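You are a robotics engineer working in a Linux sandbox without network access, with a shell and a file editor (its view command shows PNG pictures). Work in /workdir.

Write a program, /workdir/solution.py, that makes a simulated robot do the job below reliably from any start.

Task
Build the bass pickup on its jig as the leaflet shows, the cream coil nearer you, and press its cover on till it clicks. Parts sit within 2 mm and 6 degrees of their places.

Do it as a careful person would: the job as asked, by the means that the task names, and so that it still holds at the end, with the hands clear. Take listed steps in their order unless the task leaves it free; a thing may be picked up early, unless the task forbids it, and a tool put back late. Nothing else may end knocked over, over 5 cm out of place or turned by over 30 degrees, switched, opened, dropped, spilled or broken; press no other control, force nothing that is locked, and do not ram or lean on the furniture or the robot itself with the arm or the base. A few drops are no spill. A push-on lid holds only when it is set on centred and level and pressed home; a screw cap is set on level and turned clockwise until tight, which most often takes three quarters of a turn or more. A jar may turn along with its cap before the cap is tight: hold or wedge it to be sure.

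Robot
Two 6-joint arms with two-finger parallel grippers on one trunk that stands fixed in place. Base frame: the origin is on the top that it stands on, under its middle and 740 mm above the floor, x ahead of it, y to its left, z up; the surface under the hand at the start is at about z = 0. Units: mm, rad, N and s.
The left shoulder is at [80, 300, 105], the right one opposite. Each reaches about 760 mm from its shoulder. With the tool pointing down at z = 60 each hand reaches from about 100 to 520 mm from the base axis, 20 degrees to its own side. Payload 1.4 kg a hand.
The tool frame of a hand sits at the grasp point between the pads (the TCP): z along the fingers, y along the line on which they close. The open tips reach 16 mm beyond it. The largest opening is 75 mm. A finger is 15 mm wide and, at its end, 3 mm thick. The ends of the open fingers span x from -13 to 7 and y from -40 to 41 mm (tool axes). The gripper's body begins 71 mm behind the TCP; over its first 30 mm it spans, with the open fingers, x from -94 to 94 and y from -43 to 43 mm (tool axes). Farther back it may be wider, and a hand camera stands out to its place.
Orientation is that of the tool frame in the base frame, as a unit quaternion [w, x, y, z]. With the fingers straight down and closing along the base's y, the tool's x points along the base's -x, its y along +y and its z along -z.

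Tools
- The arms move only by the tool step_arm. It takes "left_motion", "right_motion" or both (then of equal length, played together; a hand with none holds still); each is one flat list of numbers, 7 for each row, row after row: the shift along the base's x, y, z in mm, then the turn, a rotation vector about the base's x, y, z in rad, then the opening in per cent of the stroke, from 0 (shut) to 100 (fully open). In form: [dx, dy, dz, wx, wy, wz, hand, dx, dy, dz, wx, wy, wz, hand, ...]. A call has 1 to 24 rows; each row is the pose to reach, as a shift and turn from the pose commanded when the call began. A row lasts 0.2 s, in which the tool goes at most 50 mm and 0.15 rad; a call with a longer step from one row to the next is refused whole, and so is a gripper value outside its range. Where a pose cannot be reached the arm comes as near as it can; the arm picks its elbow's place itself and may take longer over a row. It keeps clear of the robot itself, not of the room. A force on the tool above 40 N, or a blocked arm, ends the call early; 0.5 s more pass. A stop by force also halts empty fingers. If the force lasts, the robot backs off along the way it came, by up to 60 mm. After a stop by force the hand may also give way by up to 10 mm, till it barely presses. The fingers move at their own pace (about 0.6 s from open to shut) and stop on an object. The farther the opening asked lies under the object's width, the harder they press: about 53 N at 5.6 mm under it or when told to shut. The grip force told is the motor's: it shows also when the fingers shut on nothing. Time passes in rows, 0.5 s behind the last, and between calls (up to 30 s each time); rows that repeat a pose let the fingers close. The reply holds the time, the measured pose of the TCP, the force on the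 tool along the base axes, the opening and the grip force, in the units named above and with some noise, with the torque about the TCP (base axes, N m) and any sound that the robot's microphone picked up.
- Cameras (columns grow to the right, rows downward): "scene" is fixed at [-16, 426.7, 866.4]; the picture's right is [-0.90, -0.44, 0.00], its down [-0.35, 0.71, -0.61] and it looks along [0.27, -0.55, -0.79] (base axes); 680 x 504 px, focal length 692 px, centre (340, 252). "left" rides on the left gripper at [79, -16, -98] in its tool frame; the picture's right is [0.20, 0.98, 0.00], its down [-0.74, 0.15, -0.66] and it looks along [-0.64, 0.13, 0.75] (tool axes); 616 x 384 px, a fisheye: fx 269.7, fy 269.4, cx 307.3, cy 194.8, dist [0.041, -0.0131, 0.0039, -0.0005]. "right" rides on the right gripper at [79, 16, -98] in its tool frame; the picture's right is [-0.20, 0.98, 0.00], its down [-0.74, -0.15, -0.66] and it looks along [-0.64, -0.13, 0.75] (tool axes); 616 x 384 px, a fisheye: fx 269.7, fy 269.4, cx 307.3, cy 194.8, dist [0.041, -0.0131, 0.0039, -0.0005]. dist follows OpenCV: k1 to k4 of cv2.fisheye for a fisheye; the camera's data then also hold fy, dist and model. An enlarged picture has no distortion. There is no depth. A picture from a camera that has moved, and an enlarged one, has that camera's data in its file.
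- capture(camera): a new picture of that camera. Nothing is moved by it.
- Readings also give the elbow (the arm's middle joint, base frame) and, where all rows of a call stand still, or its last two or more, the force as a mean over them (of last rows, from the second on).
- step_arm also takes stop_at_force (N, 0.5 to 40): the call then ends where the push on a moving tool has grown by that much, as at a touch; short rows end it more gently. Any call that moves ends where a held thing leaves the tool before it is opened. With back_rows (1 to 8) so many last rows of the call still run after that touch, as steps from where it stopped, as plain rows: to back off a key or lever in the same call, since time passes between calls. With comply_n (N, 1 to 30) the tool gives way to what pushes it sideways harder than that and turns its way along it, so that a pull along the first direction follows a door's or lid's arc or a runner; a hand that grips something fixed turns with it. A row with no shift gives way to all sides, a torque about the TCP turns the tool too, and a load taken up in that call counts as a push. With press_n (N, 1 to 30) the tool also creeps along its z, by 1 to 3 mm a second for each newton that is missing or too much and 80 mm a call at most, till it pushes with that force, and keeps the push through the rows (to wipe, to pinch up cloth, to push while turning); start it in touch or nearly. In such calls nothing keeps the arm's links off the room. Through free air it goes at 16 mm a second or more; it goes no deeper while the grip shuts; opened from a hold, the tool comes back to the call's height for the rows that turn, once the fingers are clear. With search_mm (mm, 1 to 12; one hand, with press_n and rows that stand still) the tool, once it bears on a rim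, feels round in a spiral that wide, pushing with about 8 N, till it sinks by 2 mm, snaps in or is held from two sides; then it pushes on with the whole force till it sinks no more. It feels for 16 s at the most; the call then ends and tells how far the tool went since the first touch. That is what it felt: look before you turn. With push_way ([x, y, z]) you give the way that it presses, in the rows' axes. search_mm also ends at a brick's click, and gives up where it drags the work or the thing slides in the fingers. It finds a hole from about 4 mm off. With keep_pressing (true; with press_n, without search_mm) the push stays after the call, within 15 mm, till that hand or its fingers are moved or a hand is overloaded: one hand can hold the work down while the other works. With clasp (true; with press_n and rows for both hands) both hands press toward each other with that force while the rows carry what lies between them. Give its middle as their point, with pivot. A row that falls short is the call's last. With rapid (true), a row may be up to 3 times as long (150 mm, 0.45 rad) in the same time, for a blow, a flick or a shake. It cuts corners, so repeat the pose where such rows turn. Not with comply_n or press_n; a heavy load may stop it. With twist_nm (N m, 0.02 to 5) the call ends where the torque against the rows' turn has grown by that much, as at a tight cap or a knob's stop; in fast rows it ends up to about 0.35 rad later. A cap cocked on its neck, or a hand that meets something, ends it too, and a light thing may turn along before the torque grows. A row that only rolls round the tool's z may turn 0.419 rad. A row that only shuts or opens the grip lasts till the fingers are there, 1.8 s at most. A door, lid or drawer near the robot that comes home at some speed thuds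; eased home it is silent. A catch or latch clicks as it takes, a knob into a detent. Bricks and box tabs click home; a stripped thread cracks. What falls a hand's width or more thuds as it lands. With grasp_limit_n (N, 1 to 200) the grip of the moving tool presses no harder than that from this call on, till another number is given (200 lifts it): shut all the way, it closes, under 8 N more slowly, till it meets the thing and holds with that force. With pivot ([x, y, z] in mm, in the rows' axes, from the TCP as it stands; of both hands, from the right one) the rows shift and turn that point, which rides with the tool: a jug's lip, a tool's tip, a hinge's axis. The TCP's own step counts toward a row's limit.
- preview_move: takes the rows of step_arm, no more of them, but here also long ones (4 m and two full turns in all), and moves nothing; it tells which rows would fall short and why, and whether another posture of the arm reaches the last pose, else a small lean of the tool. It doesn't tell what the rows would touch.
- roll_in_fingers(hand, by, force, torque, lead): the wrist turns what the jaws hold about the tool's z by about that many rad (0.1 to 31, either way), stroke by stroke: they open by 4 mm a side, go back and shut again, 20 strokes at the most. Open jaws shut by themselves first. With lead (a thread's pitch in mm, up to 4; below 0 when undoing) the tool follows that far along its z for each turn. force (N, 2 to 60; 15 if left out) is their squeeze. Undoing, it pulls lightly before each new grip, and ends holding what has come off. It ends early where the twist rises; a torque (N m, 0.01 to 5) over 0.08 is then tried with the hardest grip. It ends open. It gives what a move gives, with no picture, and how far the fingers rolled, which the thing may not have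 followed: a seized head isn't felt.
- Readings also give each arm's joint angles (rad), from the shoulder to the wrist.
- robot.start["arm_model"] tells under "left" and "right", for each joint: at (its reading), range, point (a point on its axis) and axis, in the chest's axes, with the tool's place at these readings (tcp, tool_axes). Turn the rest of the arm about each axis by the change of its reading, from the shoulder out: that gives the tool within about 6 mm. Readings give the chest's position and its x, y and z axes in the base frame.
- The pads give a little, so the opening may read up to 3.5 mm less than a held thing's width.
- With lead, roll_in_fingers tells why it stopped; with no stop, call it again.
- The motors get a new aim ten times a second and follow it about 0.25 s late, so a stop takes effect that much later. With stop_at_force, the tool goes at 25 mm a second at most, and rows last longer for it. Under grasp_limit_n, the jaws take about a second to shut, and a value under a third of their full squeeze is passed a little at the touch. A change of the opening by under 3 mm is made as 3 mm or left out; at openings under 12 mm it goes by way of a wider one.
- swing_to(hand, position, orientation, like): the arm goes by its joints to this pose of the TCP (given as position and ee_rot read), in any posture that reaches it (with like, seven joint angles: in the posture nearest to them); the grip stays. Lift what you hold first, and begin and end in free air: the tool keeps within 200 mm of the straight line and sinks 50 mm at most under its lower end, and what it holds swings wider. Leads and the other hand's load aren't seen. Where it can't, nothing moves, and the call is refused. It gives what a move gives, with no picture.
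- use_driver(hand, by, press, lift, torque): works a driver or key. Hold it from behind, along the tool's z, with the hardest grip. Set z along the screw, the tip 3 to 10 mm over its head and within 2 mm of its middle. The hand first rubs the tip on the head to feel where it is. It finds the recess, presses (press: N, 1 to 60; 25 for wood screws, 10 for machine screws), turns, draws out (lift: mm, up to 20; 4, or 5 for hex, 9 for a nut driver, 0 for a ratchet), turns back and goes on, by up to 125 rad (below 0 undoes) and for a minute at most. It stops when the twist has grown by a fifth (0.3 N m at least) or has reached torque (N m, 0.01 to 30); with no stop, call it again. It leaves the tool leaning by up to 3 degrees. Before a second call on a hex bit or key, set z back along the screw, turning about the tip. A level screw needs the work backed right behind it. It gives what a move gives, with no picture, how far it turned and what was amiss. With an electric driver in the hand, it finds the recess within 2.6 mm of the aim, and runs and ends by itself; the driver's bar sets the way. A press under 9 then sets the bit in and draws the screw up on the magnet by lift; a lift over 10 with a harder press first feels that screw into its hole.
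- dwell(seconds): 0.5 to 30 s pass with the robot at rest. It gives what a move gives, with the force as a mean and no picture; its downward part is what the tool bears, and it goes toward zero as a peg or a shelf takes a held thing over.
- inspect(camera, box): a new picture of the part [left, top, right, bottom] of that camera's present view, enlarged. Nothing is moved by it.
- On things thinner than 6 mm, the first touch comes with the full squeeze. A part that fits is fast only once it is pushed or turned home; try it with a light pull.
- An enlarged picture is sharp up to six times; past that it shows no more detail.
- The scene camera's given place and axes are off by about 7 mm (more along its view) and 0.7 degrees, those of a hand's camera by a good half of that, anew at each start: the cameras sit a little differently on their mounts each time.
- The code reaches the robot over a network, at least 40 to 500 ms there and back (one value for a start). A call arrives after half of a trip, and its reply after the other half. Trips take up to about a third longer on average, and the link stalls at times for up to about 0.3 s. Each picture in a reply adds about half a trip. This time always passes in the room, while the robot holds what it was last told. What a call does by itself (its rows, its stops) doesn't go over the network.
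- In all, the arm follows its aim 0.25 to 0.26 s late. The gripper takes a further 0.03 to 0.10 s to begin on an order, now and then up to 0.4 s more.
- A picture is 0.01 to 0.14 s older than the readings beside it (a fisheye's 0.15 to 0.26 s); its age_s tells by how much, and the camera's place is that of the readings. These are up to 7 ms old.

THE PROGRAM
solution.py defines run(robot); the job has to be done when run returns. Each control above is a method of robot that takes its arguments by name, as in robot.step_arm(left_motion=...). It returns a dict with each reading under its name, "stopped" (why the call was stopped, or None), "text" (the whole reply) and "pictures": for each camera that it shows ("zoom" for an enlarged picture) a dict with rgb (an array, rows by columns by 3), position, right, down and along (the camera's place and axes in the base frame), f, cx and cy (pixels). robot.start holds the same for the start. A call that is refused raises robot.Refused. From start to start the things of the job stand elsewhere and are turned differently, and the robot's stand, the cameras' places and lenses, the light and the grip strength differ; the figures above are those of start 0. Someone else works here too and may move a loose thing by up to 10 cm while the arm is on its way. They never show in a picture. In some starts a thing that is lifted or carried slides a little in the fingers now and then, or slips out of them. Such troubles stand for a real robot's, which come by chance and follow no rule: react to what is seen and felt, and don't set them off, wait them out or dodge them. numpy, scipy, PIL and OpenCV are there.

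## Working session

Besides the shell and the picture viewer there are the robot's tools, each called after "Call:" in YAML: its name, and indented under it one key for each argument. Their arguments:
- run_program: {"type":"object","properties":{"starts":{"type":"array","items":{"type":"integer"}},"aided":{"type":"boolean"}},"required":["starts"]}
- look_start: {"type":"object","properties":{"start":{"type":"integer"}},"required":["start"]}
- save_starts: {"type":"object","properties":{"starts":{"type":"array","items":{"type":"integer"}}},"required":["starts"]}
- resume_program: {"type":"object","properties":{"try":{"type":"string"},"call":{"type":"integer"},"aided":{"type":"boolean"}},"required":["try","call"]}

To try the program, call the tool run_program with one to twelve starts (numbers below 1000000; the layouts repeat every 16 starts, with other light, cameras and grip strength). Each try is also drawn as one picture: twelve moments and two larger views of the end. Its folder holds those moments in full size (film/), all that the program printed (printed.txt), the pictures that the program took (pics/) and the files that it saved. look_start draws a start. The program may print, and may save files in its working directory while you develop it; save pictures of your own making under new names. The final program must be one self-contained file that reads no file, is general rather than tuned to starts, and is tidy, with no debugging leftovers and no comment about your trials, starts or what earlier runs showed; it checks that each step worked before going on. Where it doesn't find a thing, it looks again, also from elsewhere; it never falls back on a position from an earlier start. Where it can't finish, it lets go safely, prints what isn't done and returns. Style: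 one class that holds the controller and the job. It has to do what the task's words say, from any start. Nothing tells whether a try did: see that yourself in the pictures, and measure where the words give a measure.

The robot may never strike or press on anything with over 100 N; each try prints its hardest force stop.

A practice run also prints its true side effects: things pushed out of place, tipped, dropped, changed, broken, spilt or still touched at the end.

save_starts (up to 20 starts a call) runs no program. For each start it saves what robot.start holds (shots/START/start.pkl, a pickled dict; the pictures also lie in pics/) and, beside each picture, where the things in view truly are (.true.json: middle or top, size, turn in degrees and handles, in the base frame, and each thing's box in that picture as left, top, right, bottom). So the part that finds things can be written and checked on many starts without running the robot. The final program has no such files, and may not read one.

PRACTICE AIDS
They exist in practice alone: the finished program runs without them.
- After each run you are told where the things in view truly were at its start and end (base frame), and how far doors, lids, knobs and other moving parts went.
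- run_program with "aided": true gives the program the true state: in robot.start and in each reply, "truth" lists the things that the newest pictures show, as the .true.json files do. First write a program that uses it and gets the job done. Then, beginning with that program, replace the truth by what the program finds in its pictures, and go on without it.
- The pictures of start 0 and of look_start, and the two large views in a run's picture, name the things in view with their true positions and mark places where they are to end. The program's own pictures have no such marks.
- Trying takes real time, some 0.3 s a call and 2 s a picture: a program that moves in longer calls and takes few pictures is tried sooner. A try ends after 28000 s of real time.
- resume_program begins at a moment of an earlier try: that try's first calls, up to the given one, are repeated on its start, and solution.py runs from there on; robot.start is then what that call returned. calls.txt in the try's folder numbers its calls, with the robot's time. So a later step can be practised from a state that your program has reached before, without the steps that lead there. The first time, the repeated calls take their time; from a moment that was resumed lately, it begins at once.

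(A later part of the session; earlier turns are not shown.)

```bash
cd /workdir; cat dev/src/e_see.py dev/src/f_find.py
```

```text
    # ---------------------------------------------------------------------- seeing

    def look(self, box=WIDE):
        view = make_view(self.robot.inspect(camera="right", box=box)["pictures"]["zoom"])
        view.q, view.gap = self.q, self.gap
        self.set_camera(view)
        self.seen(view)  #D
        return view

    def set_camera(self, view):
        """Gives a view its camera's pose, and masks the hand out of it."""
        hand = self.pose_at(view.q + self.errors)
        view.camera, view.mask = hand @ self.mount, np.zeros_like(view.mask)
        view.mask = masked(view, [apply(hand, body) for body in hand_bodies(view.gap)])

    def open_edges(self, view, part):
        """The edges of a part that no other thing hides in a view."""
        eye = view.camera[:3, 3]
        edges = pole_edges(apply(inv(part.pose), eye)) if part.kind == "pole" else KINDS[part.kind].edges
        for thing in self.things:
            if thing is not part and norm(thing.pose[:2, 3] - part.pose[:2, 3]) < 220 and thing.kind != "bench":
                edges = edges[~hidden_by(thing, eye, apply(part.pose, edges[:, :3]))]
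        return edges

    def fit(self, view, part, sigma, reach=4, moved=np.eye(4)):
        fit = fit_edges(view, part.pose @ moved, self.open_edges(view, part), sigma, reach=reach)
        self.fitted(view, part, fit)  #D
        return fit

    def locate(self, part, views, sigma, reach, least=0.5):
        """Refines a part's pose from the views that show `least` of it; tells how well each agrees."""
        fits = []
        for view in views:
            if in_sight(view.mask, pixels(view, apply(part.pose, KINDS[part.kind].edges[:, :3]))).mean() > least:
                fits.append(self.fit(view, part, sigma, reach))
        information, pull = np.diag(0.1 / sigma ** 2), np.zeros(6)
        for fit in fits:
            trust = (fit.share / max(other.share + 1e-6 for other in fits)) ** 4
            W = trust * weight_of(4 * fit.information, spread(0.3, 0.3, 0.2, 0.2))
            information, pull = information + W.T @ W, pull + W.T @ W @ offset(part.pose, fit.pose)
        part.pose = nudge(part.pose, np.linalg.solve(information, pull))
        return [fit.share for fit in fits if fit.count > 20]

    def survey(self, aside=0):
        """Takes pictures of the whole bench, from places that lie `aside` degrees off the usual ones."""
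        self.rise()
        self.set_opening(0)
        self.views = []
        for radius, bearing, yaw, tilt, z in SURVEY:
            place = self.shoulder @ turn(bearing - aside) @ shift(radius - aside, 0, z)
            self.travel(place @ turn(0, -tilt) @ turn(yaw) @ DOWN)
            self.views.append(self.look())

    def find_jig(self):
        edges, options = KINDS["jig"].edges, []
        for view in self.views:
            for score, pose in match_outline(view, edges, JIG, 1, (0.95, 1.02)):
                fit = fit_edges(view, pose, edges, spread(10, 10, 4, 5), reach=9)
                if fit.share > 0.8 and fit.count > 90:
                    options.append((score * fit.share * fit.count, fit.pose))
        if not options:
            raise self.Setback("the jig was not found")
        pose = max(options, key=lambda option: option[0])[1]
        self.jig = new_thing("jig", shift(*pose[:2, 3]) @ turn(heading(pose) % 180 - 180))

    def see_fingers(self):
        """Where the camera sees the fingers: their pose in its frame and a weight, for each opening."""
        mount, sights = self.mount, []
        for width in (75, 15, 0):
            self.set_opening(width)
            view = self.look(FINGERS)
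            view.camera, view.mask = mount, np.zeros_like(view.mask)
            edges = finger_edges(self.gap if width else -2.22)
            pose = np.eye(4)
            if not sights:
                pose = slide_onto(view, pose, edges, view.mask, 60, np.arange(0.88, 1.13, 0.02))
            fit = fit_edges(view, pose, edges, spread(4, 4, 0.4, 0.4), reach=3 if sights else 6)
            self.note("fingers", fit.share)  #D
            mount = inv(fit.pose) @ mount
            sights.append((inv(mount), weight_of(4 * fit.information, spread(0.03, 0.03, 0.05, 0.05))))
        return sights

    def calibrate(self):
        """Finds the joints' errors, the camera's place on the hand and the jig's pose together."""
        views, edges = list(self.views), KINDS["jig"].edges
        jig, mount = self.jig.pose, self.mount
        for out, z, yaw, pitch, roll in ((25, 80, -45, 0, 0), (25, 65, 0, 0, 0), (10, 65, 45, -15, 0),
                                         (15, 65, 90, 0, 0), (15, 65, 130, 0, -10), (-45, 62, 20, 0, 0)):
            pose = shift(*jig[:2, 3], z) @ turn(yaw) @ shift(out) @ turn(0, pitch, roll) @ DOWN
            if self.within_reach(pose):
                self.travel(pose)
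                views.append(self.look())
        fingers = self.see_fingers()

        def model(x):
            return np.r_[0, x[:5]], nudge(mount, x[5:11]), nudge(jig, [*x[11:13], 0, 0, 0, x[13]])

        def misfit(x):
            errors, camera, pose = model(x)
            return np.concatenate([W @ offset(self.pose_at(q + errors) @ camera @ seen, pose) for q, seen, W in sights]
                                  + [W @ offset(camera @ seen, np.eye(4)) for seen, W in fingers]
                                  + [x[:5] / np.radians([0.4, 1, 1.3, 1.3, 3]), x[5:8] / 5, x[8:11] / 0.006])

        x = np.zeros(14)
        for rough in (True, False):
            sights = []
            for view in views:
                pose = self.jig.pose
                if len(visible_edges(view, pose, edges, view.mask)[0]) > 100:
                    pose = slide_onto(view, pose, edges, view.mask, 44, (0.95, 1, 1.05)) if rough else pose
                    fit = fit_edges(view, pose, edges, spread(10, 10, 4, 5), reach=9 if rough else 3)
                    if fit.share > 0.8:
                        sights.append((view.q, inv(view.camera) @ fit.pose,
                                       weight_of(fit.information, spread(0.6, 0.4, 0.15, 0.15))))
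            if len(sights) < 4:
                raise self.Setback("the jig showed in too few pictures to calibrate the arm")
            x = least_squares(misfit, x, x_scale="jac", loss="soft_l1").x
            self.errors, self.mount, self.jig.pose = model(x)
            for view in views:
                self.set_camera(view)
        self.note("cal", len(sights), np.degrees(x[:5]), x[5:8], self.jig.pose[:2, 3], np.std(misfit(x)))  #D
        self.wood = np.nanmedian([colour_at(view, apply(self.jig.pose, KINDS["jig"].face)) for view in views], axis=0)
        self.jig.built = True
        self.things.append(self.jig)
        self.take_in(self.reading)

    def sight_build(self, view):
        """The move that takes the jig and the parts built on it to where a view shows them."""
        hand = shift(*(view.camera @ inv(self.mount))[:3, 3])
        group = [thing for thing in self.things if thing.built and thing.kind != "pole"]
        edges = np.vstack([carried(inv(hand) @ thing.pose, self.open_edges(view, thing)) for thing in group])
        fit = fit_around(view, hand, edges, spread(2, 0.8, 0.3, 0.4), 6)
        self.fitted(view, None, fit, edges)  #D
        if fit.share < 0.45:
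            raise self.Setback("the jig does not show where it was")
        return fit.pose @ inv(hand)

    def sight_held(self, view):
        """Measures anew how the held part lies in the fingers, allowing that it has slid or tipped."""
        part, kind = self.held, KINDS[self.held.kind]
        steady = np.r_[0.4, 0.15, 0.2, np.radians([0.6, 0.3, 0.3])]
        options = [(0, self.fit(view, part, steady, 3))]
        if options[0][1].share < 0.92:
            options += [(0.025 * abs(x), self.fit(view, part, steady * [3, 1, 1, 1, 1, 1], 3, shift(x)))
                        for x in (-3.2, -1.6, 1.6, 3.2)]
        if max(fit.share for _, fit in options) < 0.83:
            slides = product(np.arange(-4, min(kind.top - kind.grip, 13), 2), (0, -6, 6))
            moves = [shift(z=kind.grip - z) @ turn(0, pitch) @ shift(z=-kind.grip) for z, pitch in slides]
            options += [(0.2, self.fit(view, part, steady * [3, 1, 6, 1, 6, 1], 4, move)) for move in moves]
        fit = max(options, key=lambda option: option[1].share - option[0])[1]
        self.note("held", fit.share, offset(part.pose, fit.pose) * [1, 1, 1, 57, 57, 57], [max([f.share for h, f in options if a <= h <= b], default=0) for a, b in ((0, 0), (.01, .1), (.11, 1))])  #D
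        if fit.share < 0.4:
            raise self.Setback(f"the {part.kind} does not show in the fingers")
        part.pose, part.grasp = fit.pose, inv(self.hand) @ fit.pose

    # --------------------------------------------------------------------- finding

    def balanced(self, rgb):
        """Colours without the camera's cast, which the jig's maple tells."""
        return rgb * np.float32([1, 0.77, 0.53] / self.wood)

    def has_tint(self, kind, rgb):
        red, green, blue = np.moveaxis(rgb / self.wood + 1e-3, -1, 0)
        tint = np.stack([(red + green + blue) / 3, green / red, blue / green, red * blue / green ** 2], -1)
        return ((tint > KINDS[kind].tint[0]) & (tint < KINDS[kind].tint[1])).all(-1)

    def search(self, kind, views, scales):
        """The places where the views show a loose part of this kind, the likeliest first."""
        model, hits, found = KINDS[kind], [], []
        may_lean = kind == "plate" or len(scales) > 3
        tilts = ((0, 0), (0, 12), (0, -12), (10, 0), (-10, 0)) if may_lean else ((0, 0),)
        sigma = spread(4, 6, 6 if may_lean else 2, 3)

        def likely(rgb):
            tinted = np.float32(self.has_tint(kind, cv2.GaussianBlur(rgb, (0, 0), 0.8)))
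            return np.minimum(cv2.GaussianBlur(tinted, (0, 0), model.width / 4) / 0.4, 1)

        for view in views:
            peaks = [(score, pose) for score, pose in match_outline(view, model.edges, model.level, 20, scales, likely)
                     if score > 0.2 and self.has_tint(kind, colour_at(view, apply(pose, model.face)))
                     and self.inland(pose[:3, 3]) > -model.width / 2
                     and all(norm(pose[:2, 3] - other.pose[:2, 3]) > 15 for other in self.parts(kind, built=True))]
            for score, pose in peaks[:2 + 2 * model.count]:
                fits = [fit_edges(view, pose @ turn(0, *tilt), model.edges, sigma) for tilt in tilts]
                fit = max(fits, key=lambda fit: fit.share)
                hits.append((np.sqrt(score) * fit.share ** 3, fit.pose))
        for rating, pose in sorted(hits, key=lambda hit: -hit[0])[:12]:
            part = new_thing(kind, pose)
            if rating > 0.1 and all(norm(pose[:2, 3] - other.pose[:2, 3]) > 8 for other in found):
                shares = self.locate(part, views, sigma / 2, 4)
                part.rating = rating * np.mean(shares + [0.6])
                middle = apply(part.pose, (0, 0, model.top / 2))
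                if -3 < middle[2] < 60 and self.clearance(middle + [0, 0, 4]) > -1:
                    found.append(part)
        return sorted(found, key=lambda part: -part.rating)

    def grid(self, step):
        """Points of the bench's top within the arm's reach."""
        xs, ys = np.arange(-200, 520, step), np.arange(-190, 500, step)
        return apply(self.shoulder, np.stack(np.meshgrid(xs, ys, [0]), -1)[:, :, 0])

    def find_mat(self):
        grid = self.grid(2) + [0, 0, 8]
        green = overhead(self.views, grid, lambda rgb: np.float32(rgb[..., 1] > rgb[..., ::2].max(2) + 1))[0]
        x, y = np.meshgrid(np.arange(-210, 211, 2), np.arange(-210, 211, 2))
        options = []
        for yaw in range(0, 360, 2):
            along, across = apply(turn(-yaw), np.stack([x, y, 0 * x], -1)).transpose(2, 0, 1)[:2]
            inside = np.maximum(np.abs(along) - 190, np.abs(across) - 62)
            rack = (np.abs(along - 128) < 62) & (np.abs(across - 15) < 39)
            score = cv2.filter2D(green, -1, np.float32((inside < 12) * np.where((inside < 0) & ~rack, 1, -1)),
                                 borderType=cv2.BORDER_CONSTANT)
            options.append((score.max(), yaw, grid.reshape(-1, 3)[score.argmax(), :2]))
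        score, yaw, place = max(options, key=lambda option: option[0])
        self.note("mat", score, yaw, place)  #D
        if score > 3000:
            mat = new_thing("mat", shift(*place) @ turn(yaw))
            self.locate(mat, self.views, spread(3, 0.5, 0.1, 1), 6, 0.3)
            mat.pose = shift(*mat.pose[:2, 3]) @ turn(heading(mat.pose))
            self.things.append(mat)

    def find_poles(self, views, grid):
        """Grey discs and stripes on the bench or the mat, as poles with their ratings."""
        level = np.median([np.median(self.balanced(view.rgb).mean(2)[view.mask == 0]) for view in views])

        def steel(rgb):
            rgb = self.balanced(rgb)
            return np.sqrt(np.clip((1.5 * rgb.min(2) - 0.5 * rgb.max(2)) / level, 0, 2.2))

        floor = np.zeros(grid.shape[:2])
        for mat, z in product(self.parts("mat"), (8, 15)):
            floor[distances(mat, grid + [0, 0, z - 3]) < -2 * (z > 8)] = z
        yaws = range(0, 180, 15)
        standing, lying = (overhead(views, grid + (floor + z)[..., None] * [0, 0, 1], steel) for z in (24, 7))
        ratings = np.array([stands_out(standing[0], 0, 0) * standing[1]]
                           + [stands_out(lying[0], np.radians(yaw), 7.5) * lying[1] for yaw in yaws])
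        best, poles = ratings.max(0), []
        while best.max() > 0.1:
            row, column = np.unravel_index(best.argmax(), best.shape)
            choice, pose = ratings[:, row, column].argmax(), shift(*grid[row, column, :2], floor[row, column])
            if choice:
                pose = pose @ shift(z=4.75) @ turn(yaws[choice - 1], 90) @ shift(z=-12)
            poles.append(new_thing("pole", pose))
            poles[-1].rating = best.max()
            cv2.circle(best, (int(column), int(row)), 20 if choice else 11, 0, -1)
        return [pole for pole in poles if self.on_open_ground(pole_middle(pole.pose))]

    def on_open_ground(self, point):
        others = [thing for thing in self.things if thing.kind not in ("bench", "mat", "pole")]
        return all(distances(thing, point[:2].tolist() + [thing.pose[2, 3] + 1]) > 3 for thing in others)

    def find_borders(self, grid):
        """Finds the straight lines at which the bench's wood ends, ahead and on the right."""
        def saturation(rgb):
            rgb = self.balanced(rgb)
            return 1 - rgb.min(2) / (rgb.max(2) + 1e-4)

        colour, seen = overhead(self.views, grid, saturation)
        wood = np.clip(colour / 0.25, 0, 1)
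        for mat in self.parts("mat"):
            wood[distances(mat, grid + [0, 0, 1]) < 6] = 1
        wood[seen < 0.5] = np.nan
        self.borders = []
        for outward, axis, step in ((0, 1, 3), (-90, 0, -3)):
            drop = np.nan_to_num(np.roll(wood, step, axis) - np.roll(wood, -step, axis))[4:-4, 4:-4].ravel()
            normals = [turn(yaw)[:3, 0] for yaw in np.arange(outward - 12, outward + 12)]
            beyond = np.maximum((grid[4:-4, 4:-4].reshape(-1, 3) - self.jig.pose[:3, 3]) @ np.transpose(normals), 0)
            lengths = np.array([np.bincount(cells, drop, 900)[100:900] for cells in beyond.T.astype(int)])
            lengths = cv2.GaussianBlur(lengths, (7, 1), 0)
            if lengths.max() > 70:
                first = np.argmax(lengths.max(0) > 0.7 * lengths.max())
                k, distance = np.unravel_index(lengths[:, :first + 6].argmax(), (len(normals), first + 6))
                self.borders.append((normals[k], normals[k] @ self.jig.pose[:3, 3] + distance + 100))
                self.note("border", normals[k], self.borders[-1][1], lengths.max())  #D

    def find_parts(self, thorough=False):
        """Makes the map of the loose things anew from the survey's views."""
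        self.things = [thing for thing in self.things if thing.built or thing.kind in ("bench", "trunk", "shoulder")]
        grid = self.grid(1)
        self.find_mat()
        self.find_borders(grid)
        for kind in ("plate", "cover", "black coil", "cream coil", "magnet", "spacer"):
            wanted = KINDS[kind].count - len(self.parts(kind, built=True))
            if wanted:
                scales = (0.96, 1, 1.05, 1.1, 1.16) if thorough else (0.98, 1.04) if kind == "plate" else (1,)
                found = self.search(kind, self.views, scales)
                self.note("found", kind, *[np.r_[p.pose[:3, 3], p.rating] for p in found[:wanted + 1]])  #D
                self.things += found[:wanted]
        poles = [pole for pole in self.find_poles(self.views, grid)
                 if self.inland(pole_middle(pole.pose)) > (7 if lies(pole.pose) else -7)]
        self.note("poles", *["%d,%d,%d:%.2f" % (*pole_middle(p.pose), p.rating) for p in poles[:12]])  #D
        self.things += poles[:11 - len(self.parts("pole", built=True))]

    def choose(self, kind):
        """The loose part of this kind to take next; the bench is searched again unless one is surely known."""
        for least, thorough in ((0.35, False), (0.25, True), (0, None)):
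            parts = [part for part in self.parts(kind) if part.rating > least and part.misses < 3]
            if parts:
                return min(parts, key=lambda part: (part.misses, part.rating < 0.35, lies(part.pose), -part.rating))
            if thorough is not None:
                self.survey(12 * thorough)
                self.find_parts(thorough)
        raise self.Setback(f"no {kind} was found")

    def track_pole(self, view, pole, rough):
        """Fits a loose pole from many starts, as its chamfers and reflections offer false edges."""
        poses, fits = [pole.pose], []
        if rough and pole.pose[2, 3] < 25:
            middle = pole_middle(pole.pose)
            grid = np.stack(np.meshgrid(np.arange(-45, 46), np.arange(-45, 46), [0]), -1)[:, :, 0] + middle * [1, 1, 0]
            near = [other for other in self.find_poles([view], grid) if norm(pole_middle(other.pose) - middle) < 14]
            poses += [min(self.alike("pole", other.pose), key=lambda pose: norm(offset(pose, pole.pose)[3:]))
                      for other in near[:1]]
        for pole.pose in poses:
            if lies(pole.pose):
                sigma = np.r_[0.3, 3, 3, np.radians([10, 0.1, 0.1])]
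            else:
                sigma = spread(3, 0.3 if rough else 1.5, 0.1, 0.1)
            edges = self.open_edges(view, pole)
            for move in product(np.linspace(-3.2, 3.2, 5), np.linspace(-3.9, 3.9, 7)):
                start = shift(*view.camera[:3, :2] @ move) @ pole.pose
                fits.append((fit_edges(view, start, edges, sigma, reach=3, mean=pole.pose), 0.025 * norm(move)))
        pole.pose = poses[0]
        return max(fits, key=lambda fit: fit[0].share - fit[1])[0]

    def track_part(self, view, part, rough, felt=False):
        """Fits a loose part, which may have been moved; one picture hardly tells a lean, so level is preferred."""
        sigma = spread(4, 3, 3, 4) if rough else spread(1.5, 0.1, 3, 1.5) if felt else spread(2, 2, 1.5, 2)
        edges = self.open_edges(view, part)
        fit = fit_around(view, part.pose, edges, sigma, 9 if rough else 4)
        if fit.share < 0.85 and rough:
            self.forget(part)
            for other in self.search(part.kind, [view], (0.96, 1, 1.05))[:2]:
                found = self.fit(view, other, sigma)
                if found.share > fit.share + 0.08:
                    fit, edges = found, self.open_edges(view, other)
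            self.things.append(part)
        level = shift(*fit.pose[:3, 3]) @ turn(heading(fit.pose))
        level = fit_edges(view, level, edges, sigma * [1, 1, 1, 0.15, 0.15, 1])
        return level if lean(part.pose) < 4 and level.share > fit.share - 0.08 else fit

    def track(self, part, view, rough):
        """Corrects a loose part's pose from a new picture; tells whether it lay about where it was expected."""
        fit = (self.track_pole if part.kind == "pole" else self.track_part)(view, part, rough)
        self.fitted(view, part, fit)  #D
        self.note("track", fit.share, lean(fit.pose), fit.pose[2, 3])  #D
        if part.kind == "pole" and not rough and (fit.share < 0.6 or fit.count < 20):
            return True
        if fit.share < (0.6 if part.kind == "pole" else 0.7):
            self.forget(part)
            raise self.Setback(f"the {part.kind} is not where it was seen")
        moved, part.pose = offset(part.pose, fit.pose), fit.pose
        return norm(moved[:3]) < 8 and norm(moved[3:]) < (0.3 if part.kind == "pole" else 0.09)
```

```bash
cd /workdir; cat dev/src/g_job.py; cat dev/src/z_dev.py
```

```text
    # -------------------------------------------------------------------- planning

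    def awkwardness(self, hand, gap, part):
        """A cost for a hand that is near other things."""
        cloud = hand_cloud(gap)
        points = apply(shift(z=1.5) @ hand, cloud)
        near = [thing for thing in self.things if thing is not part
                and (thing.kind in ("bench", "mat") or norm(thing.pose[:2, 3] - hand[:2, 3]) < 240)]
        room = np.array([distances(thing, points) for thing in near] + [self.headroom(points)])
        room = (room + 0.07 * cloud[:, 2]).min(1)
        return (np.exp((1 - np.maximum(room, -2)) / 1.5) + 10 * np.maximum(-room, 0)).sum() + crowding(hand, gap)

    def grasps(self, part):
        """The ways to take a part: its pose in the hand, and a cost."""
        kind = KINDS[part.kind]
        if part.kind != "pole":
            for tilt, along in product(TILTS, range(-27, 28, 9)):
                dip = 5.6 * abs(np.sin(np.radians(tilt)))
                yield inv(shift(along, 0, kind.grip + dip) @ turn(0, -tilt) @ DOWN), (along / kind.leeway) ** 2
        elif lies(part.pose):
            for tilt in (48, 55, 62, 70):
                yield lying_grasp(tilt), 0
        else:
            for tilt, roll in [*product(TILTS, [0]), *product((0, -15, -30), (-18, 18, -28, 28))]:
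                yield inv(shift(z=kind.grip) @ turn(0, -tilt, roll) @ DOWN), abs(roll) / 2
            for tilt in (-20, -28, -32, -36, -43):  # with the fingers' front edge
                yield inv(shift(z=kind.grip) @ turn(0, -tilt) @ DOWN @ shift(-2.5)), 6

    def alike(self, kind, pose):
        """The poses in which a part looks the same."""
        if kind == "pole" and lies(pose):
            level = shift(*pole_middle(pose)) @ turn(np.degrees(np.arctan2(pose[1, 2], pose[0, 2])))
            return [level @ turn(yaw, 90) @ turn(spin) @ shift(z=-12) for yaw in (0, 180) for spin in (0, 180)]
        return [pose @ turn(yaw) for yaw in range(0, 360, 15 if kind == "pole" else 180)]

    def best_reachable(self, options, rise):
        """The cheapest of (cost, hand pose, ...) that the arm reaches, and from above."""
        for option in sorted(options, key=lambda option: option[0]):
            hand = option[1]
            if self.within_reach(hand) and self.within_reach(shift(z=rise) @ hand, 0.02):
                return option
        return None

    def hover(self, hand):
        """The pose in free air from which the hand goes down to this one, if the arm reaches both."""
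        if self.within_reach(hand, 0.035) and self.within_reach(shift(z=12) @ hand, 0.015):
            return self.raised(hand, max(CRUISE - hand[2, 3], 20))
        return None

    def plan_release(self, part, grasp, seat):
        """A cost, the hand's pose with the part seated, that pose of the part, and the height to let go at."""
        kind, options = KINDS[part.kind], []
        gap = max(kind.width + 6, 12.5)
        fingers = np.vstack([hand_cloud(gap), hand_cloud(kind.width - 1)])
        for pose in self.alike(part.kind, seat):
            hand = pose @ inv(grasp)
            if self.within_reach(hand):
                lifts = np.arange(0, kind.drop + 0.01, kind.drop / 12)
                points = apply(hand, fingers) + lifts[:, None, None] * [0, 0, 1]
                free = self.clearance(points, part).min(1) > -0.05
                lift = lifts[free.argmax()] if free.any() else kind.drop
                cost = self.awkwardness(shift(z=lift) @ hand, gap, part) + steepness(hand) + lift / 3
                options.append((cost, hand, pose, lift))
        return self.best_reachable(options, kind.lead + 12)

    def ranked_picks(self, part, seat, grasps=None):
        """Yields the ways to take a part, and to bring it to its seat if one is given, the cheapest first."""
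        picks, ready, releases = [], [], {}
        for grasp, cost in grasps or self.grasps(part):
            for pose, spare in product(self.alike(part.kind, part.pose), (16, 8, 5)):
                hand = pose @ inv(grasp)
                repeats = sum(same_place(hand, old) for old in self.tried)
                picks.append(Record(cost=cost + steepness(hand) + 4 * repeats + 16 / spare - 1,
                                    hand=hand, gap=min(span(part, grasp) + spare, 75), grasp=grasp))
        for pick in sorted(picks, key=lambda pick: pick.cost):
            while ready and ready[0].cost <= pick.cost:
                yield ready.pop(0)
            pick.over = self.hover(pick.hand) if lean(pick.hand) > 120 else None
            if pick.over is not None:
                if id(pick.grasp) not in releases:
                    releases[id(pick.grasp)] = (0,) if seat is None else self.plan_release(part, pick.grasp, seat)
                if releases[id(pick.grasp)]:
                    pick.lift = releases[id(pick.grasp)][-1]  #D
                    pick.cost += self.awkwardness(pick.hand, pick.gap, part) + releases[id(pick.grasp)][0]
                    ready = sorted(ready + [pick], key=lambda other: other.cost)
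        yield from ready

    def plan_pick(self, part, seat, grasps):
        """The best way to take a part that the robot permits; its check goes by the fingers' present opening."""
        refused = []
        for pick in self.ranked_picks(part, seat, grasps):
            if pick.cost > 250 or len(refused) > 40:
                break
            if any(same_place(pick.hand, old.hand, 2) and pick.gap >= old.gap for old in refused):
                continue
            last = self.as_read(shift(z=-2) @ pick.hand)
            if self.near_body([last]):
                self.set_opening(pick.gap)
            if self.route(pick.over, (last,)):
                self.note("plan", pick.cost, 180 - lean(pick.hand), heading(pick.hand @ DOWN), pick.gap, pick.lift, len(refused), crowding(pick.hand, pick.gap))  #D
                part.pose = pick.hand @ pick.grasp
                return pick
            refused.append(pick)
        raise self.Setback(f"no grasp of the {part.kind} is within reach")

    def free_spot(self, part, attitude, grasps):
        """A pose in this attitude on the open bench, at which these grasps of a part are easy."""
        places = self.grid(20).reshape(-1, 3)
        others = [thing for thing in self.things if thing is not part and thing.kind != "bench"]
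        room = np.min([distances(thing, places + [0, 0, 3]) for thing in others] + [self.inland(places) - 10]
                      + [distances(thing, places) - 70 for thing in self.body], axis=0)
        costs = np.maximum(60 - room, 0) / 5 + np.abs(norm(places - self.shoulder[:3, 3], axis=1) - 250) / 40
        options = []
        for k, yaw in product(np.argsort(costs)[:16], range(0, 360, 30)):
            pose = shift(*places[k]) @ turn(yaw) @ attitude
            hands = [(pose @ inv(grasp), min(span(part, grasp) + 16, 75)) for grasp in grasps]
            if all(self.hover(hand) is not None and not self.near_body([self.as_read(hand)]) for hand, _ in hands):
                options.append((costs[k] + sum(self.awkwardness(hand, gap, part) for hand, gap in hands), pose))
        if not options:
            raise self.Setback(f"there is no free place to set the {part.kind} down")
        return min(options, key=lambda option: option[0])[1]



import sys, pickle, time, traceback, os
sys.path.insert(0, '/workdir/dev')
np.set_printoptions(precision=2, suppress=True, linewidth=200)


class Counter:
    def __init__(s, r): s.r = r; s.n = 0; s.start = r.start; s.Refused = r.Refused
    def __getattr__(s, k):
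        f = getattr(s.r, k)
        def g(**kw):
            s.n += 1
            return f(**kw)
        return g


class Dev(PickupBuilder):
    def __init__(s, robot):
        s.rec = []; s.out = open('notes.txt', 'w'); s.npic = 0
        super().__init__(Counter(robot))
    def note(s, *a):
        f = lambda x: '%.2f' % x if isinstance(x, (float, np.floating)) else str(np.round(x, 2)) if isinstance(x, (np.ndarray, list)) else str(x)
        print('%d' % s.robot.n, *map(f, a), file=s.out, flush=True)
    def odd(s, options):
        ex = [l for l in s.reading['text'].split('\n') if not l.startswith(('t:', 'left_', 'right_', 'chest', 'right joints allow', 'left joints allow'))]
        if ex or s.reading['stopped']: s.note('!!', s.reading['stopped'], ' / '.join(ex)[:400])
    def seen(s, view):
        view.n = s.robot.n
        s.rec.append(dict(n=view.n, q=view.q, gap=view.gap, camera=view.camera, f=view.f, centre=view.centre, fits=[], held=s.held.kind if s.held else None,
                          things=[(t.kind, t.pose, t.built) for t in s.things]))
    def fitted(s, view, part, fit, edges=None):
        for r in s.rec[::-1]:
            if r['n'] == view.n:
                r['fits'].append((part.kind if part else 'build', view.camera, part.pose if part else None, fit.pose, fit.share, fit.count,
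                                  (edges if part is None else s.open_edges(view, part)).astype(np.float32))); break
        if view.n == s.robot.n and VERBOSE: s.note("  fit", part.kind if part else 'build', fit.share, fit.count, *([offset(part.pose, fit.pose) * [1, 1, 1, 57, 57, 57]] if part else []))
    def save(s):
        pickle.dump(dict(rec=s.rec, errors=s.errors, mount=s.mount, jig=s.jig and s.jig.pose, start={k: v for k, v in s.robot.start.items()},
                         things=[(t.kind, t.pose, t.built) for t in s.things], wood=s.wood, borders=s.borders), open('log.pkl', 'wb'))
    @classmethod
    def resumed(cls, robot, run, call):
        import glob
        L = pickle.load(open(glob.glob('/workdir/runs/' + run.replace('_', '_start'))[0] + '/log.pkl', 'rb'))
        now = robot.start; robot.start = L['start']; s = cls(robot); s.robot.n = call
        s.errors, s.mount = L['errors'], L['mount']
        for k in ('wood',):
            if L.get(k) is not None: setattr(s, k, L[k])
        if isinstance(L.get('borders'), list): s.borders = L['borders']
        r = [r for r in L['rec'] if r['n'] <= call][-1]
        s.things = [new_thing(k, p) for k, p, _ in r['things']]
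        for t, (_, _, b) in zip(s.things, r['things']): t.built = b; t.rating = 0.5
        s.jig = s.parts('jig', True)[0]; s.body = s.parts('trunk') + s.parts('shoulder')
        if 'right_ee_rot' not in now: now = robot.dwell(seconds=0.5)
        s.take_in(now); s.opening = 0 if r['held'] else s.gap
        if r['held']:
            hand = s.pose_at(r['q'] + s.errors)
            s.held = min(s.parts(r['held']), key=lambda t: norm(t.pose[:3, 3] - hand[:3, 3]))
            s.held.grasp = inv(hand) @ s.held.pose; s.held.home = None; s.take_in(now)
        return s


RESUME = None; VERBOSE = False
exec(open('/workdir/dev/hook.py').read())


def run(robot):
    d = Hook.resumed(robot, *RESUME) if RESUME else Hook(robot)
    try:
        d.run()
    except Exception:
        print(traceback.format_exc()[-500:]); d.note(traceback.format_exc()[-600:])
    d.note('END t', d.reading['t']); d.save()
```

```bash
cd /workdir; cat dev/src/h_hand.py
```

```text
    # -------------------------------------------------------------------- handling

    def approach(self, part, seat, grasps):
        """Brings the open hand over a part; gives the hand's pose for the grasp in the part's frame."""
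        for _ in range(3):
            self.rise()
            pick = self.plan_pick(part, seat, grasps)
            grip, over, self.opening = inv(pick.grasp), pick.over, pick.gap
            self.tried.append(pick.hand)
            upright = self.raised(shift(*pick.hand[:3, 3]) @ turn(heading(over @ DOWN)) @ DOWN, CRUISE)
            self.travel(upright if lies(part.pose) and upright is not None and self.route(upright) else over)
            if self.track(part, self.look(), rough=True):
                if norm(offset(self.hand, over)[3:]) > 0.2:
                    self.travel(over)
                return grip
            self.tried.pop()
        raise self.Setback(f"the {part.kind} does not stay in one place")

    def feel_top(self, part, grip):
        """Touches a part with the shut fingers, corrects its distance and tells how much higher it lay."""
        top = apply(part.pose, (0, 0, KINDS[part.kind].top))
        sight = (self.hand @ self.mount)[:3, 3] - top
        R = (part.pose @ grip)[:3, :3]
        hand = frame(R, top - R @ [np.clip(-60 * R[2, 0], -5.6, 5.6), 0, 0.2])
        opening, self.opening = self.opening, 0
        self.glide(shift(z=4) @ hand, 2.5)
        higher = self.touch_down(2) - hand[2, 3]
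        self.note("felt", higher, self.reading["right_wrist_force"])  #D
        self.glide(shift(z=7) @ self.hand, 4)
        self.set_opening(opening)
        if higher > 4.5 or top[2] + higher < KINDS[part.kind].top - 6:
            self.forget(part)
            raise self.Setback(f"the {part.kind} was not felt where it was seen")
        part.pose = shift(*sight * higher / sight[2]) @ part.pose
        return higher

    def reach_down(self, part, hand):
        """Lowers the open fingers beside a part; the joints stick and slip, so it may take several goes."""
        under, over = KINDS[part.kind].band
        self.glide(lifted(hand, 6), 6, stop_at_force=9)
        for _ in range(7):
            self.glide(hand, 4, stop_at_force=9)
            miss = self.hand[:3, 3] - hand[:3, 3]
            self.note("down", miss, self.reading["right_wrist_force"])  #D
            if norm(miss[:2]) < 2 and -under < miss[2] < over or miss[2] > 6:
                break
            if miss[2] > 0 and self.reading["right_wrist_force"][2] > 6:
                break
        if miss[2] > over + 1.2:
            raise self.Setback(f"the fingers did not get down beside the {part.kind}")

    def pick(self, part, seat, grasps=None):
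        """Takes hold of a part, with one of the given grasps or with one that suits its seat."""
        kind = KINDS[part.kind]
        grip = self.approach(part, seat, grasps)
        self.glide(lifted(part.pose @ grip, min(kind.top - kind.grip, 8) + 7), 15)
        if lies(part.pose):
            self.reach_down(part, shift(z=2) @ part.pose @ grip)
            self.touch_down(2)
            self.note("bench", self.hand[2, 3] - (part.pose @ grip)[2, 3])  #D
            part.pose = shift(z=self.hand[2, 3] + 0.35 - (part.pose @ grip)[2, 3]) @ part.pose
        else:
            view = self.look(CLOSE)
            if not self.track(part, view, rough=False):
                raise self.Setback(f"the {part.kind} has moved")
            if kind.top - kind.grip < 5 and abs(self.feel_top(part, grip)) > 2.5:
                part.pose = self.track_part(view, part, rough=False, felt=True).pose
            self.reach_down(part, part.pose @ grip)
        self.close_on(part, span(part, inv(grip)))

    def close_on(self, part, width):
        """Shuts the fingers, which centre a part and square it up between them."""
        kind = KINDS[part.kind]
        self.set_opening(0, grasp_limit_n=kind.squeeze)
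        self.note("grip", self.gap, self.reading["right_grip_force"])  #D
        if not width - 3.8 < self.gap < width + 0.7:
            self.set_opening(width + 12)
            self.forget(part)
            raise self.Setback(f"the fingers did not close on the {part.kind}")
        part.grasp = seen = inv(self.hand) @ part.pose
        if width == kind.width:
            middle = apply(seen, (0, 0, kind.grip))
            pitch = np.degrees(np.arctan2(-seen[0, 2], -seen[2, 2]))
            part.grasp = shift(middle[0], 0, middle[2]) @ DOWN @ turn(0, pitch) @ shift(z=-kind.grip)
        self.note("grasp", offset(part.grasp, seen) * [1, 1, 1, 57, 57, 57])  #D
        self.held, part.home = part, self.hand
        self.take_in(self.reading)

    def aim(self, host, local):
        """From a new picture, the pose that the held part has to reach."""
        view = self.look(WIDE if host is self.jig else CLOSE)
        self.sight_held(view)
        drift = self.sight_build(view)
        if host is self.jig:
            return drift @ host.pose @ local
        view.camera = inv(drift) @ view.camera
        return drift @ self.fit(view, host, spread(0.25, 0.05, 0.05, 0.25), 2).pose @ local

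    def line_up(self, host, local):
        """Brings the held part to just over its seat, and gives that seat."""
        part, kind = self.held, KINDS[self.held.kind]
        ends = corners(*kind.blocks[0][3:5], 0, 0)
        for look in range(4):
            seat = self.aim(host, local)
            above = part.pose[2, 3] - seat[2, 3]
            miss = np.abs(apply(shift(z=-above) @ part.pose, ends) - apply(seat, ends)).max()
            self.note("aim", offset(seat, part.pose) * [1, 1, 1, 57, 57, 57], miss)  #D
            if look == 3 or miss < 0.5 * look + (0.9 if part.kind == "pole" else 0.4) and above < kind.lead + 7:
                return seat
            self.glide(shift(z=kind.lead + 4.5) @ seat @ inv(part.grasp), 12, shake=True)

    def feel_jig(self, hand, point):
        """Gives the level at which the hand truly has a pose over the jig, where it bears with `point`.

        It is felt on the free strip of the jig's top, which the arm's errors shift alike.
        """
        x, y, _ = apply(inv(self.jig.pose), point)
        way = apply(self.jig.pose, (x, np.copysign(39, y), JIG)) - point
        start = self.hand
        self.glide(shift(*way[:2]) @ start)
        self.glide(shift(*way) @ shift(z=6) @ hand, 12, shake=True)
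        level = self.touch_down() - way[2]
        self.note("jig", level - hand[2, 3])  #D
        self.glide(shift(*way[:2]) @ start, 12)
        self.glide(start)
        return level

    def stands_at(self, level):
        """Corrects how the held part hangs in the fingers, knowing the level that it stands on."""
        part, kind = self.held, KINDS[self.held.kind]
        sight = (self.hand @ self.mount)[:3, 3] - apply(part.pose, (-kind.blocks[0][3], 0, kind.top))
        self.note("stands", level - part.pose[2, 3])  #D
        part.pose = shift(*sight * (level - part.pose[2, 3]) / sight[2]) @ part.pose
        part.grasp = inv(self.hand) @ part.pose

    def wiggle(self, host, local, radius, caught):
        """Circles and twists the held part under a light push till it drops in; gives its height over the seat."""
        part, kind = self.held, KINDS[self.held.kind]
        seat = self.line_up(host, local)
        self.glide(shift(z=kind.lead + 1) @ seat @ inv(part.grasp), 2.5)
        if part.kind == "pole":
            self.play([self.pose_at(self.q)] * 2, press_n=4, search_mm=2 + radius, push_way=[0, 0, -1])
        else:
            flat, k = frame(self.hand[:3, :3].T), np.arange(24)
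            sizes = radius * np.clip(np.minimum(k - 1, 11 - k / 2) / 4, 0, 1)
            circle = np.c_[np.cos(k), np.sin(k), np.sin(1.6 * k) / 2] * sizes[:, None]
            self.bear_down(2 + radius / 3, [flat @ shift(x, y) @ turn(yaw) @ inv(flat) for x, y, yaw in circle])
        self.note("at", offset(seat, part.pose) * [1, 1, 1, 57, 57, 57], self.reading["right_wrist_force"])  #D
        height = part.pose[2, 3] - seat[2, 3]
        if part.kind == "pole" and caught < height < kind.lead + 4:
            self.stands_at(seat[2, 3] + kind.lead)
        return height

    def tip_in(self, host, local, radius):
        """Feeds one end of a held bar into its bracket, then lowers the other while it sways."""
        part = self.held

        def posture(along, across, yaw, tip):
            return shift(along - 34, across) @ turn(yaw, -tip) @ shift(34)

        entry, moves = posture(3.5, 0, 0, 3.5), []
        self.line_up(host, local @ entry)
        self.touch_down(2.5)
        for k in range(72):
            sway = np.sin(k * np.pi / 4)
            moves.append(posture(np.interp(k, (0, 20, 62, 69), (3.5, -4, -3, 0)),
                                 sway * (2.5 + 0.6 * radius) * np.interp(k, (26, 33), (1, 0)),
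                                 sway * (0.5 + radius) * np.interp(k, (30, 34, 60, 69), (0, 1, 1, 0)),
                                 np.interp(k, (28, 34, 62), (3.5, 2, 0))))
        self.bear_down(2, [part.grasp @ inv(entry) @ move @ inv(part.grasp) for move in moves])

    def insert(self, part, host, local, caught):
        """Works the held part into its seat till it is less than `caught` above it."""
        for radius in (2, 2.5, 3.5, 2.5):
            if part.kind in BARS:
                seat = host.pose @ local
                floor = self.feel_jig(seat @ inv(part.grasp), seat[:3, 3])
                self.tip_in(host, local, radius)
                height = self.touch_down() - floor
            else:
                height = self.wiggle(host, local, radius, caught)
            self.note("HEIGHT", height, caught, self.reading["right_wrist_force"])  #D
            if height < caught:
                return
            self.glide(shift(z=18 if part.kind in BARS else 6) @ self.hand, 5)
        raise self.Setback(f"the {part.kind} does not go into its seat")

    def place(self, part, host, local):
        """Carries the held part to its seat and lets it go there; one that slips over its seat may be in it."""
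        kind = KINDS[part.kind]
        self.rise()
        self.sight_held(self.look(CLOSE))
        plan = self.plan_release(part, part.grasp, host.pose @ local)
        if not plan:
            raise self.Setback(f"the {part.kind} cannot be brought to its seat as it is held")
        _, hand, pose, lift = plan
        self.travel(shift(z=max(kind.lead + 12, CRUISE - pose[2, 3])) @ hand)
        caught = min(kind.caught, lift + 5) if part.kind == "pole" else kind.caught
        try:
            self.insert(part, host, inv(host.pose) @ pose, caught)
        except self.Setback as setback:
            if self.held or norm(self.hand[:2, 3] - hand[:2, 3]) > 10:
                raise
            self.note("SETBACK at seat", setback)  #D
            self.things.append(part)
        self.let_go(part)

    def let_go(self, part):
        self.held = None
        self.set_opening(max(span(part, part.grasp) + 6, 12.5))
        self.glide(shift(z=22) @ self.hand, 6)

    def put_down(self, hand):
        """Lowers the held part toward this pose of the hand till it rests, and lets it go."""
        over = self.raised(hand, max(CRUISE - hand[2, 3], 20))
        self.travel(shift(z=20) @ hand if over is None else over)
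        self.glide(shift(z=6) @ hand, 10, stop_at_force=9)
        self.touch_down(2)
        self.let_go(self.held)

    def set_aside(self, part, attitude, grasps):
        """Sets the held part down where there is room for these grasps."""
        spot = self.free_spot(part, attitude, [part.grasp] + grasps)
        self.note("aside", spot[:3, 3], heading(spot))  #D
        self.put_down(spot @ inv(part.grasp))
        part.pose = spot

    def make_room(self, pole, seat, anyway):
        """Moves a lying pole into the open, by its sides or its ends, unless it can be set upright from where it is."""
        pick = next(self.ranked_picks(pole, seat), None)
        if pick is None or pick.cost > 36 or anyway:
            sides = lying_grasp(90, 12)
            self.pick(pole, None, [(sides, 0), (turn(90) @ sides, 2), (shift(3) @ turn(90) @ sides, 3)])
            self.set_aside(pole, shift(z=4.75) @ turn(0, -90) @ shift(z=-12), [lying_grasp(55)])

    def turn_over(self, spacer):
        """Rolls a held spacer that lies on its side a quarter turn, holding it by its ends."""
        first, last = (inv(shift(0, -1, 3.6) @ turn(90, -tilt) @ DOWN) for tilt in (-30, 42))
        self.set_aside(spacer, np.eye(4), [first, last])
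        self.pick(spacer, None, [(first, 0)])
        spot = spacer.pose
        self.put_down(spot @ inv(last))
        spacer.pose = spot

    def press(self, part, seat, force, spots):
        """Pushes with the shut fingers on spots along a part; gives its height over the seat as felt then."""
        top = apply(seat, (0, 0, KINDS[part.kind].top))
        above = max(part.pose[2, 3] - seat[2, 3], 0)
        options = [(tilt, shift(*top) @ turn(heading(self.jig.pose) + yaw, -tilt) @ DOWN)
                   for yaw in (180, 0) for tilt in (0, 10)]
        plan = self.best_reachable(options, 20)
        if not plan:
            raise self.Setback(f"the {part.kind} cannot be reached to press it")
        self.set_opening(0)
        self.travel(shift(z=above + 20) @ plan[1])
        heights = []
        for x in spots:
            aside = shift(*x * seat[:3, 0])
            hand = aside @ plan[1]
            self.glide(shift(z=above + 20) @ hand)
            level = self.feel_jig(hand, apply(aside, top))
            self.glide(shift(z=above + 6) @ hand, 8, shake=True)
            self.touch_down()
            self.bear_down(force, [np.eye(4)] * 12)
            self.note("press", force, offset(hand, self.hand)[:3], self.reading["right_wrist_force"])  #D
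            heights.append(self.touch_down() - level)
            self.note("FELT", heights[-1])  #D
            self.glide(shift(z=20) @ self.hand, 8)
        return max(heights)

    def snap_on(self, cover, seat):
        """Presses the cover in its middle, and then toward its ends, till it clicks."""
        for spot in (0, -19, 19, 0):
            if not self.clicked:
                self.press(cover, seat, 30, [spot])

    def seat_views(self, part, seat):
        """Pictures of a part that was let go, from where the hand is and, unless it is a pole, from its side."""
        views = [self.look(CLOSE)]
        if part.kind != "pole":
            over = shift(*seat[:2, 3], max(self.hand[2, 3], CRUISE))
            sides = [over @ turn(heading(seat) + yaw) @ DOWN for yaw in (90, -90, 60, -60, 120, -120)]
            side = next((side for side in sides if self.within_reach(side) and self.route(side)), None)
            if side is not None:
                self.travel(side)
                views.append(self.look(CLOSE))
        for view in views:
            view.camera = inv(self.sight_build(view)) @ view.camera
        return views

    def seat_error(self, part, seat):
        """Looks at a part that was let go: how well it shows, and how far it is beside and over its seat."""
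        kind, views, fits = KINDS[part.kind], self.seat_views(part, seat), []
        for x, z in product((0, -2, 2) if part.kind in BARS else (0,), np.linspace(0, min(kind.lead, 12), 4)):
            part.pose = seat @ shift(x, 0, z)
            if part.kind == "pole":
                fit = self.fit(views[0], part, spread(0.25, 2, 0.3, 0.1), 4)
                part.pose, shares = fit.pose, [fit.share]
            else:
                self.locate(part, views, spread(1.5, 1.5, 1, 1.5), 4, 0.2)
                self.locate(part, views, spread(1, 1, 1, 1), 3, 0.2)
                shares = self.locate(part, views, spread(0.15, 0.15, 0.2, 0.15), 2, 0.2)
            fits.append((np.mean(shares or [0]) - 0.004 * z, part.pose))
        share, part.pose = max(fits, key=lambda fit: fit[0])
        ends = corners(*kind.blocks[0][3:5], 0, 0)
        miss = np.abs(apply(inv(seat) @ part.pose, ends) - ends)
        self.note("SEAT", offset(seat, part.pose) * [1, 1, 1, 57, 57, 57], miss[:, :2].max(), miss[:, 2].max(), [f[0] for f in fits])  #D
        return share, miss[:, :2].max(), miss[:, 2].max()

    # --------------------------------------------------------------------- the job

    def settle(self, part, seat):
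        """Makes sure that a part that was let go is home; where the picture leaves doubt, a push tells."""
        share, across, height = self.seat_error(part, seat)
        if share < 0.6 and part.kind != "pole":
            self.forget(part)
            raise self.Setback(f"the {part.kind} does not show in its seat")
        if across > 2.5:
            home = False
        elif part.kind == "cover":
            self.snap_on(part, seat)
            home = self.clicked
        elif share < 0.6 or across > 1.1 or height > 1.3:
            height = self.press(part, seat, 8, (-27, 27) if part.kind in BARS else (0,))
            if height < -1.8:
                self.forget(part)
                raise self.Setback(f"the {part.kind} is not felt in its seat")
            home = height < KINDS[part.kind].proud
            if part.kind == "pole":
                part.pose = shift(z=height) @ seat
        else:
            home = True
        if not home:
            part.rating, part.misses = np.inf, 0
            raise self.Setback(f"the {part.kind} is not home")
        if across < 1.1 and part.kind != "pole":
            seat = shift(*part.pose[:2, 3], seat[2, 3]) @ turn(heading(part.pose))
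        part.pose, part.built = seat, True

    def build(self, kind, host, local):
        """Takes a part of this kind to its place on the host, trying again after setbacks."""
        self.tried, self.clicked, seat = [], False, host.pose @ local
        for attempt in range(12):
            try:
                if self.held:
                    self.put_down(self.held.home)
                part = self.choose(kind)
                self.note("==", kind, part.pose[:3, 3], lean(part.pose), self.reading["t"])  #D
                part.misses += 1
                if lies(part.pose):
                    self.make_room(part, seat, attempt % 3 == 2)
                self.pick(part, seat)
                if kind == "spacer" and self.gap > ON_ITS_SIDE:
                    self.turn_over(part)
                    self.pick(part, seat)
                self.place(part, host, local)
                return self.settle(part, seat)
            except self.troubles as setback:
                print(f"Trying again: {setback}.")
                self.note("SETBACK", setback, traceback.format_exc()[-500:] * (not isinstance(setback, self.Setback)))  #D
        raise self.Setback(f"the {kind} could not be put in its place")

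    def prepare(self):
        """Finds the jig, calibrates the arm on it and maps the parts."""
        self.park_left_arm()
        for aside in (0, 12, -8):
            try:
                self.survey(aside)
                self.find_jig()
                self.calibrate()
                return self.find_parts()
            except self.troubles as setback:
                print(f"Looking again: {setback}.")
                self.note("SETBACK", setback, traceback.format_exc()[-500:] * (not isinstance(setback, self.Setback)))  #D
        raise self.Setback("the bench could not be surveyed")

    def withdraw(self):
        """Sets down what the hand still holds and takes the hand clear of the work."""
        if self.held:
            self.put_down(self.held.home)
        self.rise()
        self.glide(shift(z=30) @ self.hand)

    def run(self):
        steps = list(STEPS)
        try:
            self.prepare()
            while steps:
                kind, host, local = steps[0]
                self.build(kind, self.parts(host, built=True)[0], local)
                steps.pop(0)
            print("The pickup is built and its cover has clicked home.")
        except Exception as setback:
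            self.note("STOP", traceback.format_exc()[-500:])  #D
            print(f"Stopped: {setback}. Not fitted: {', '.join(kind for kind, _, _ in steps)}.")
        try:
            self.withdraw()
        except self.troubles as setback:
            print(f"The hand is not clear of the work: {setback}.")
```

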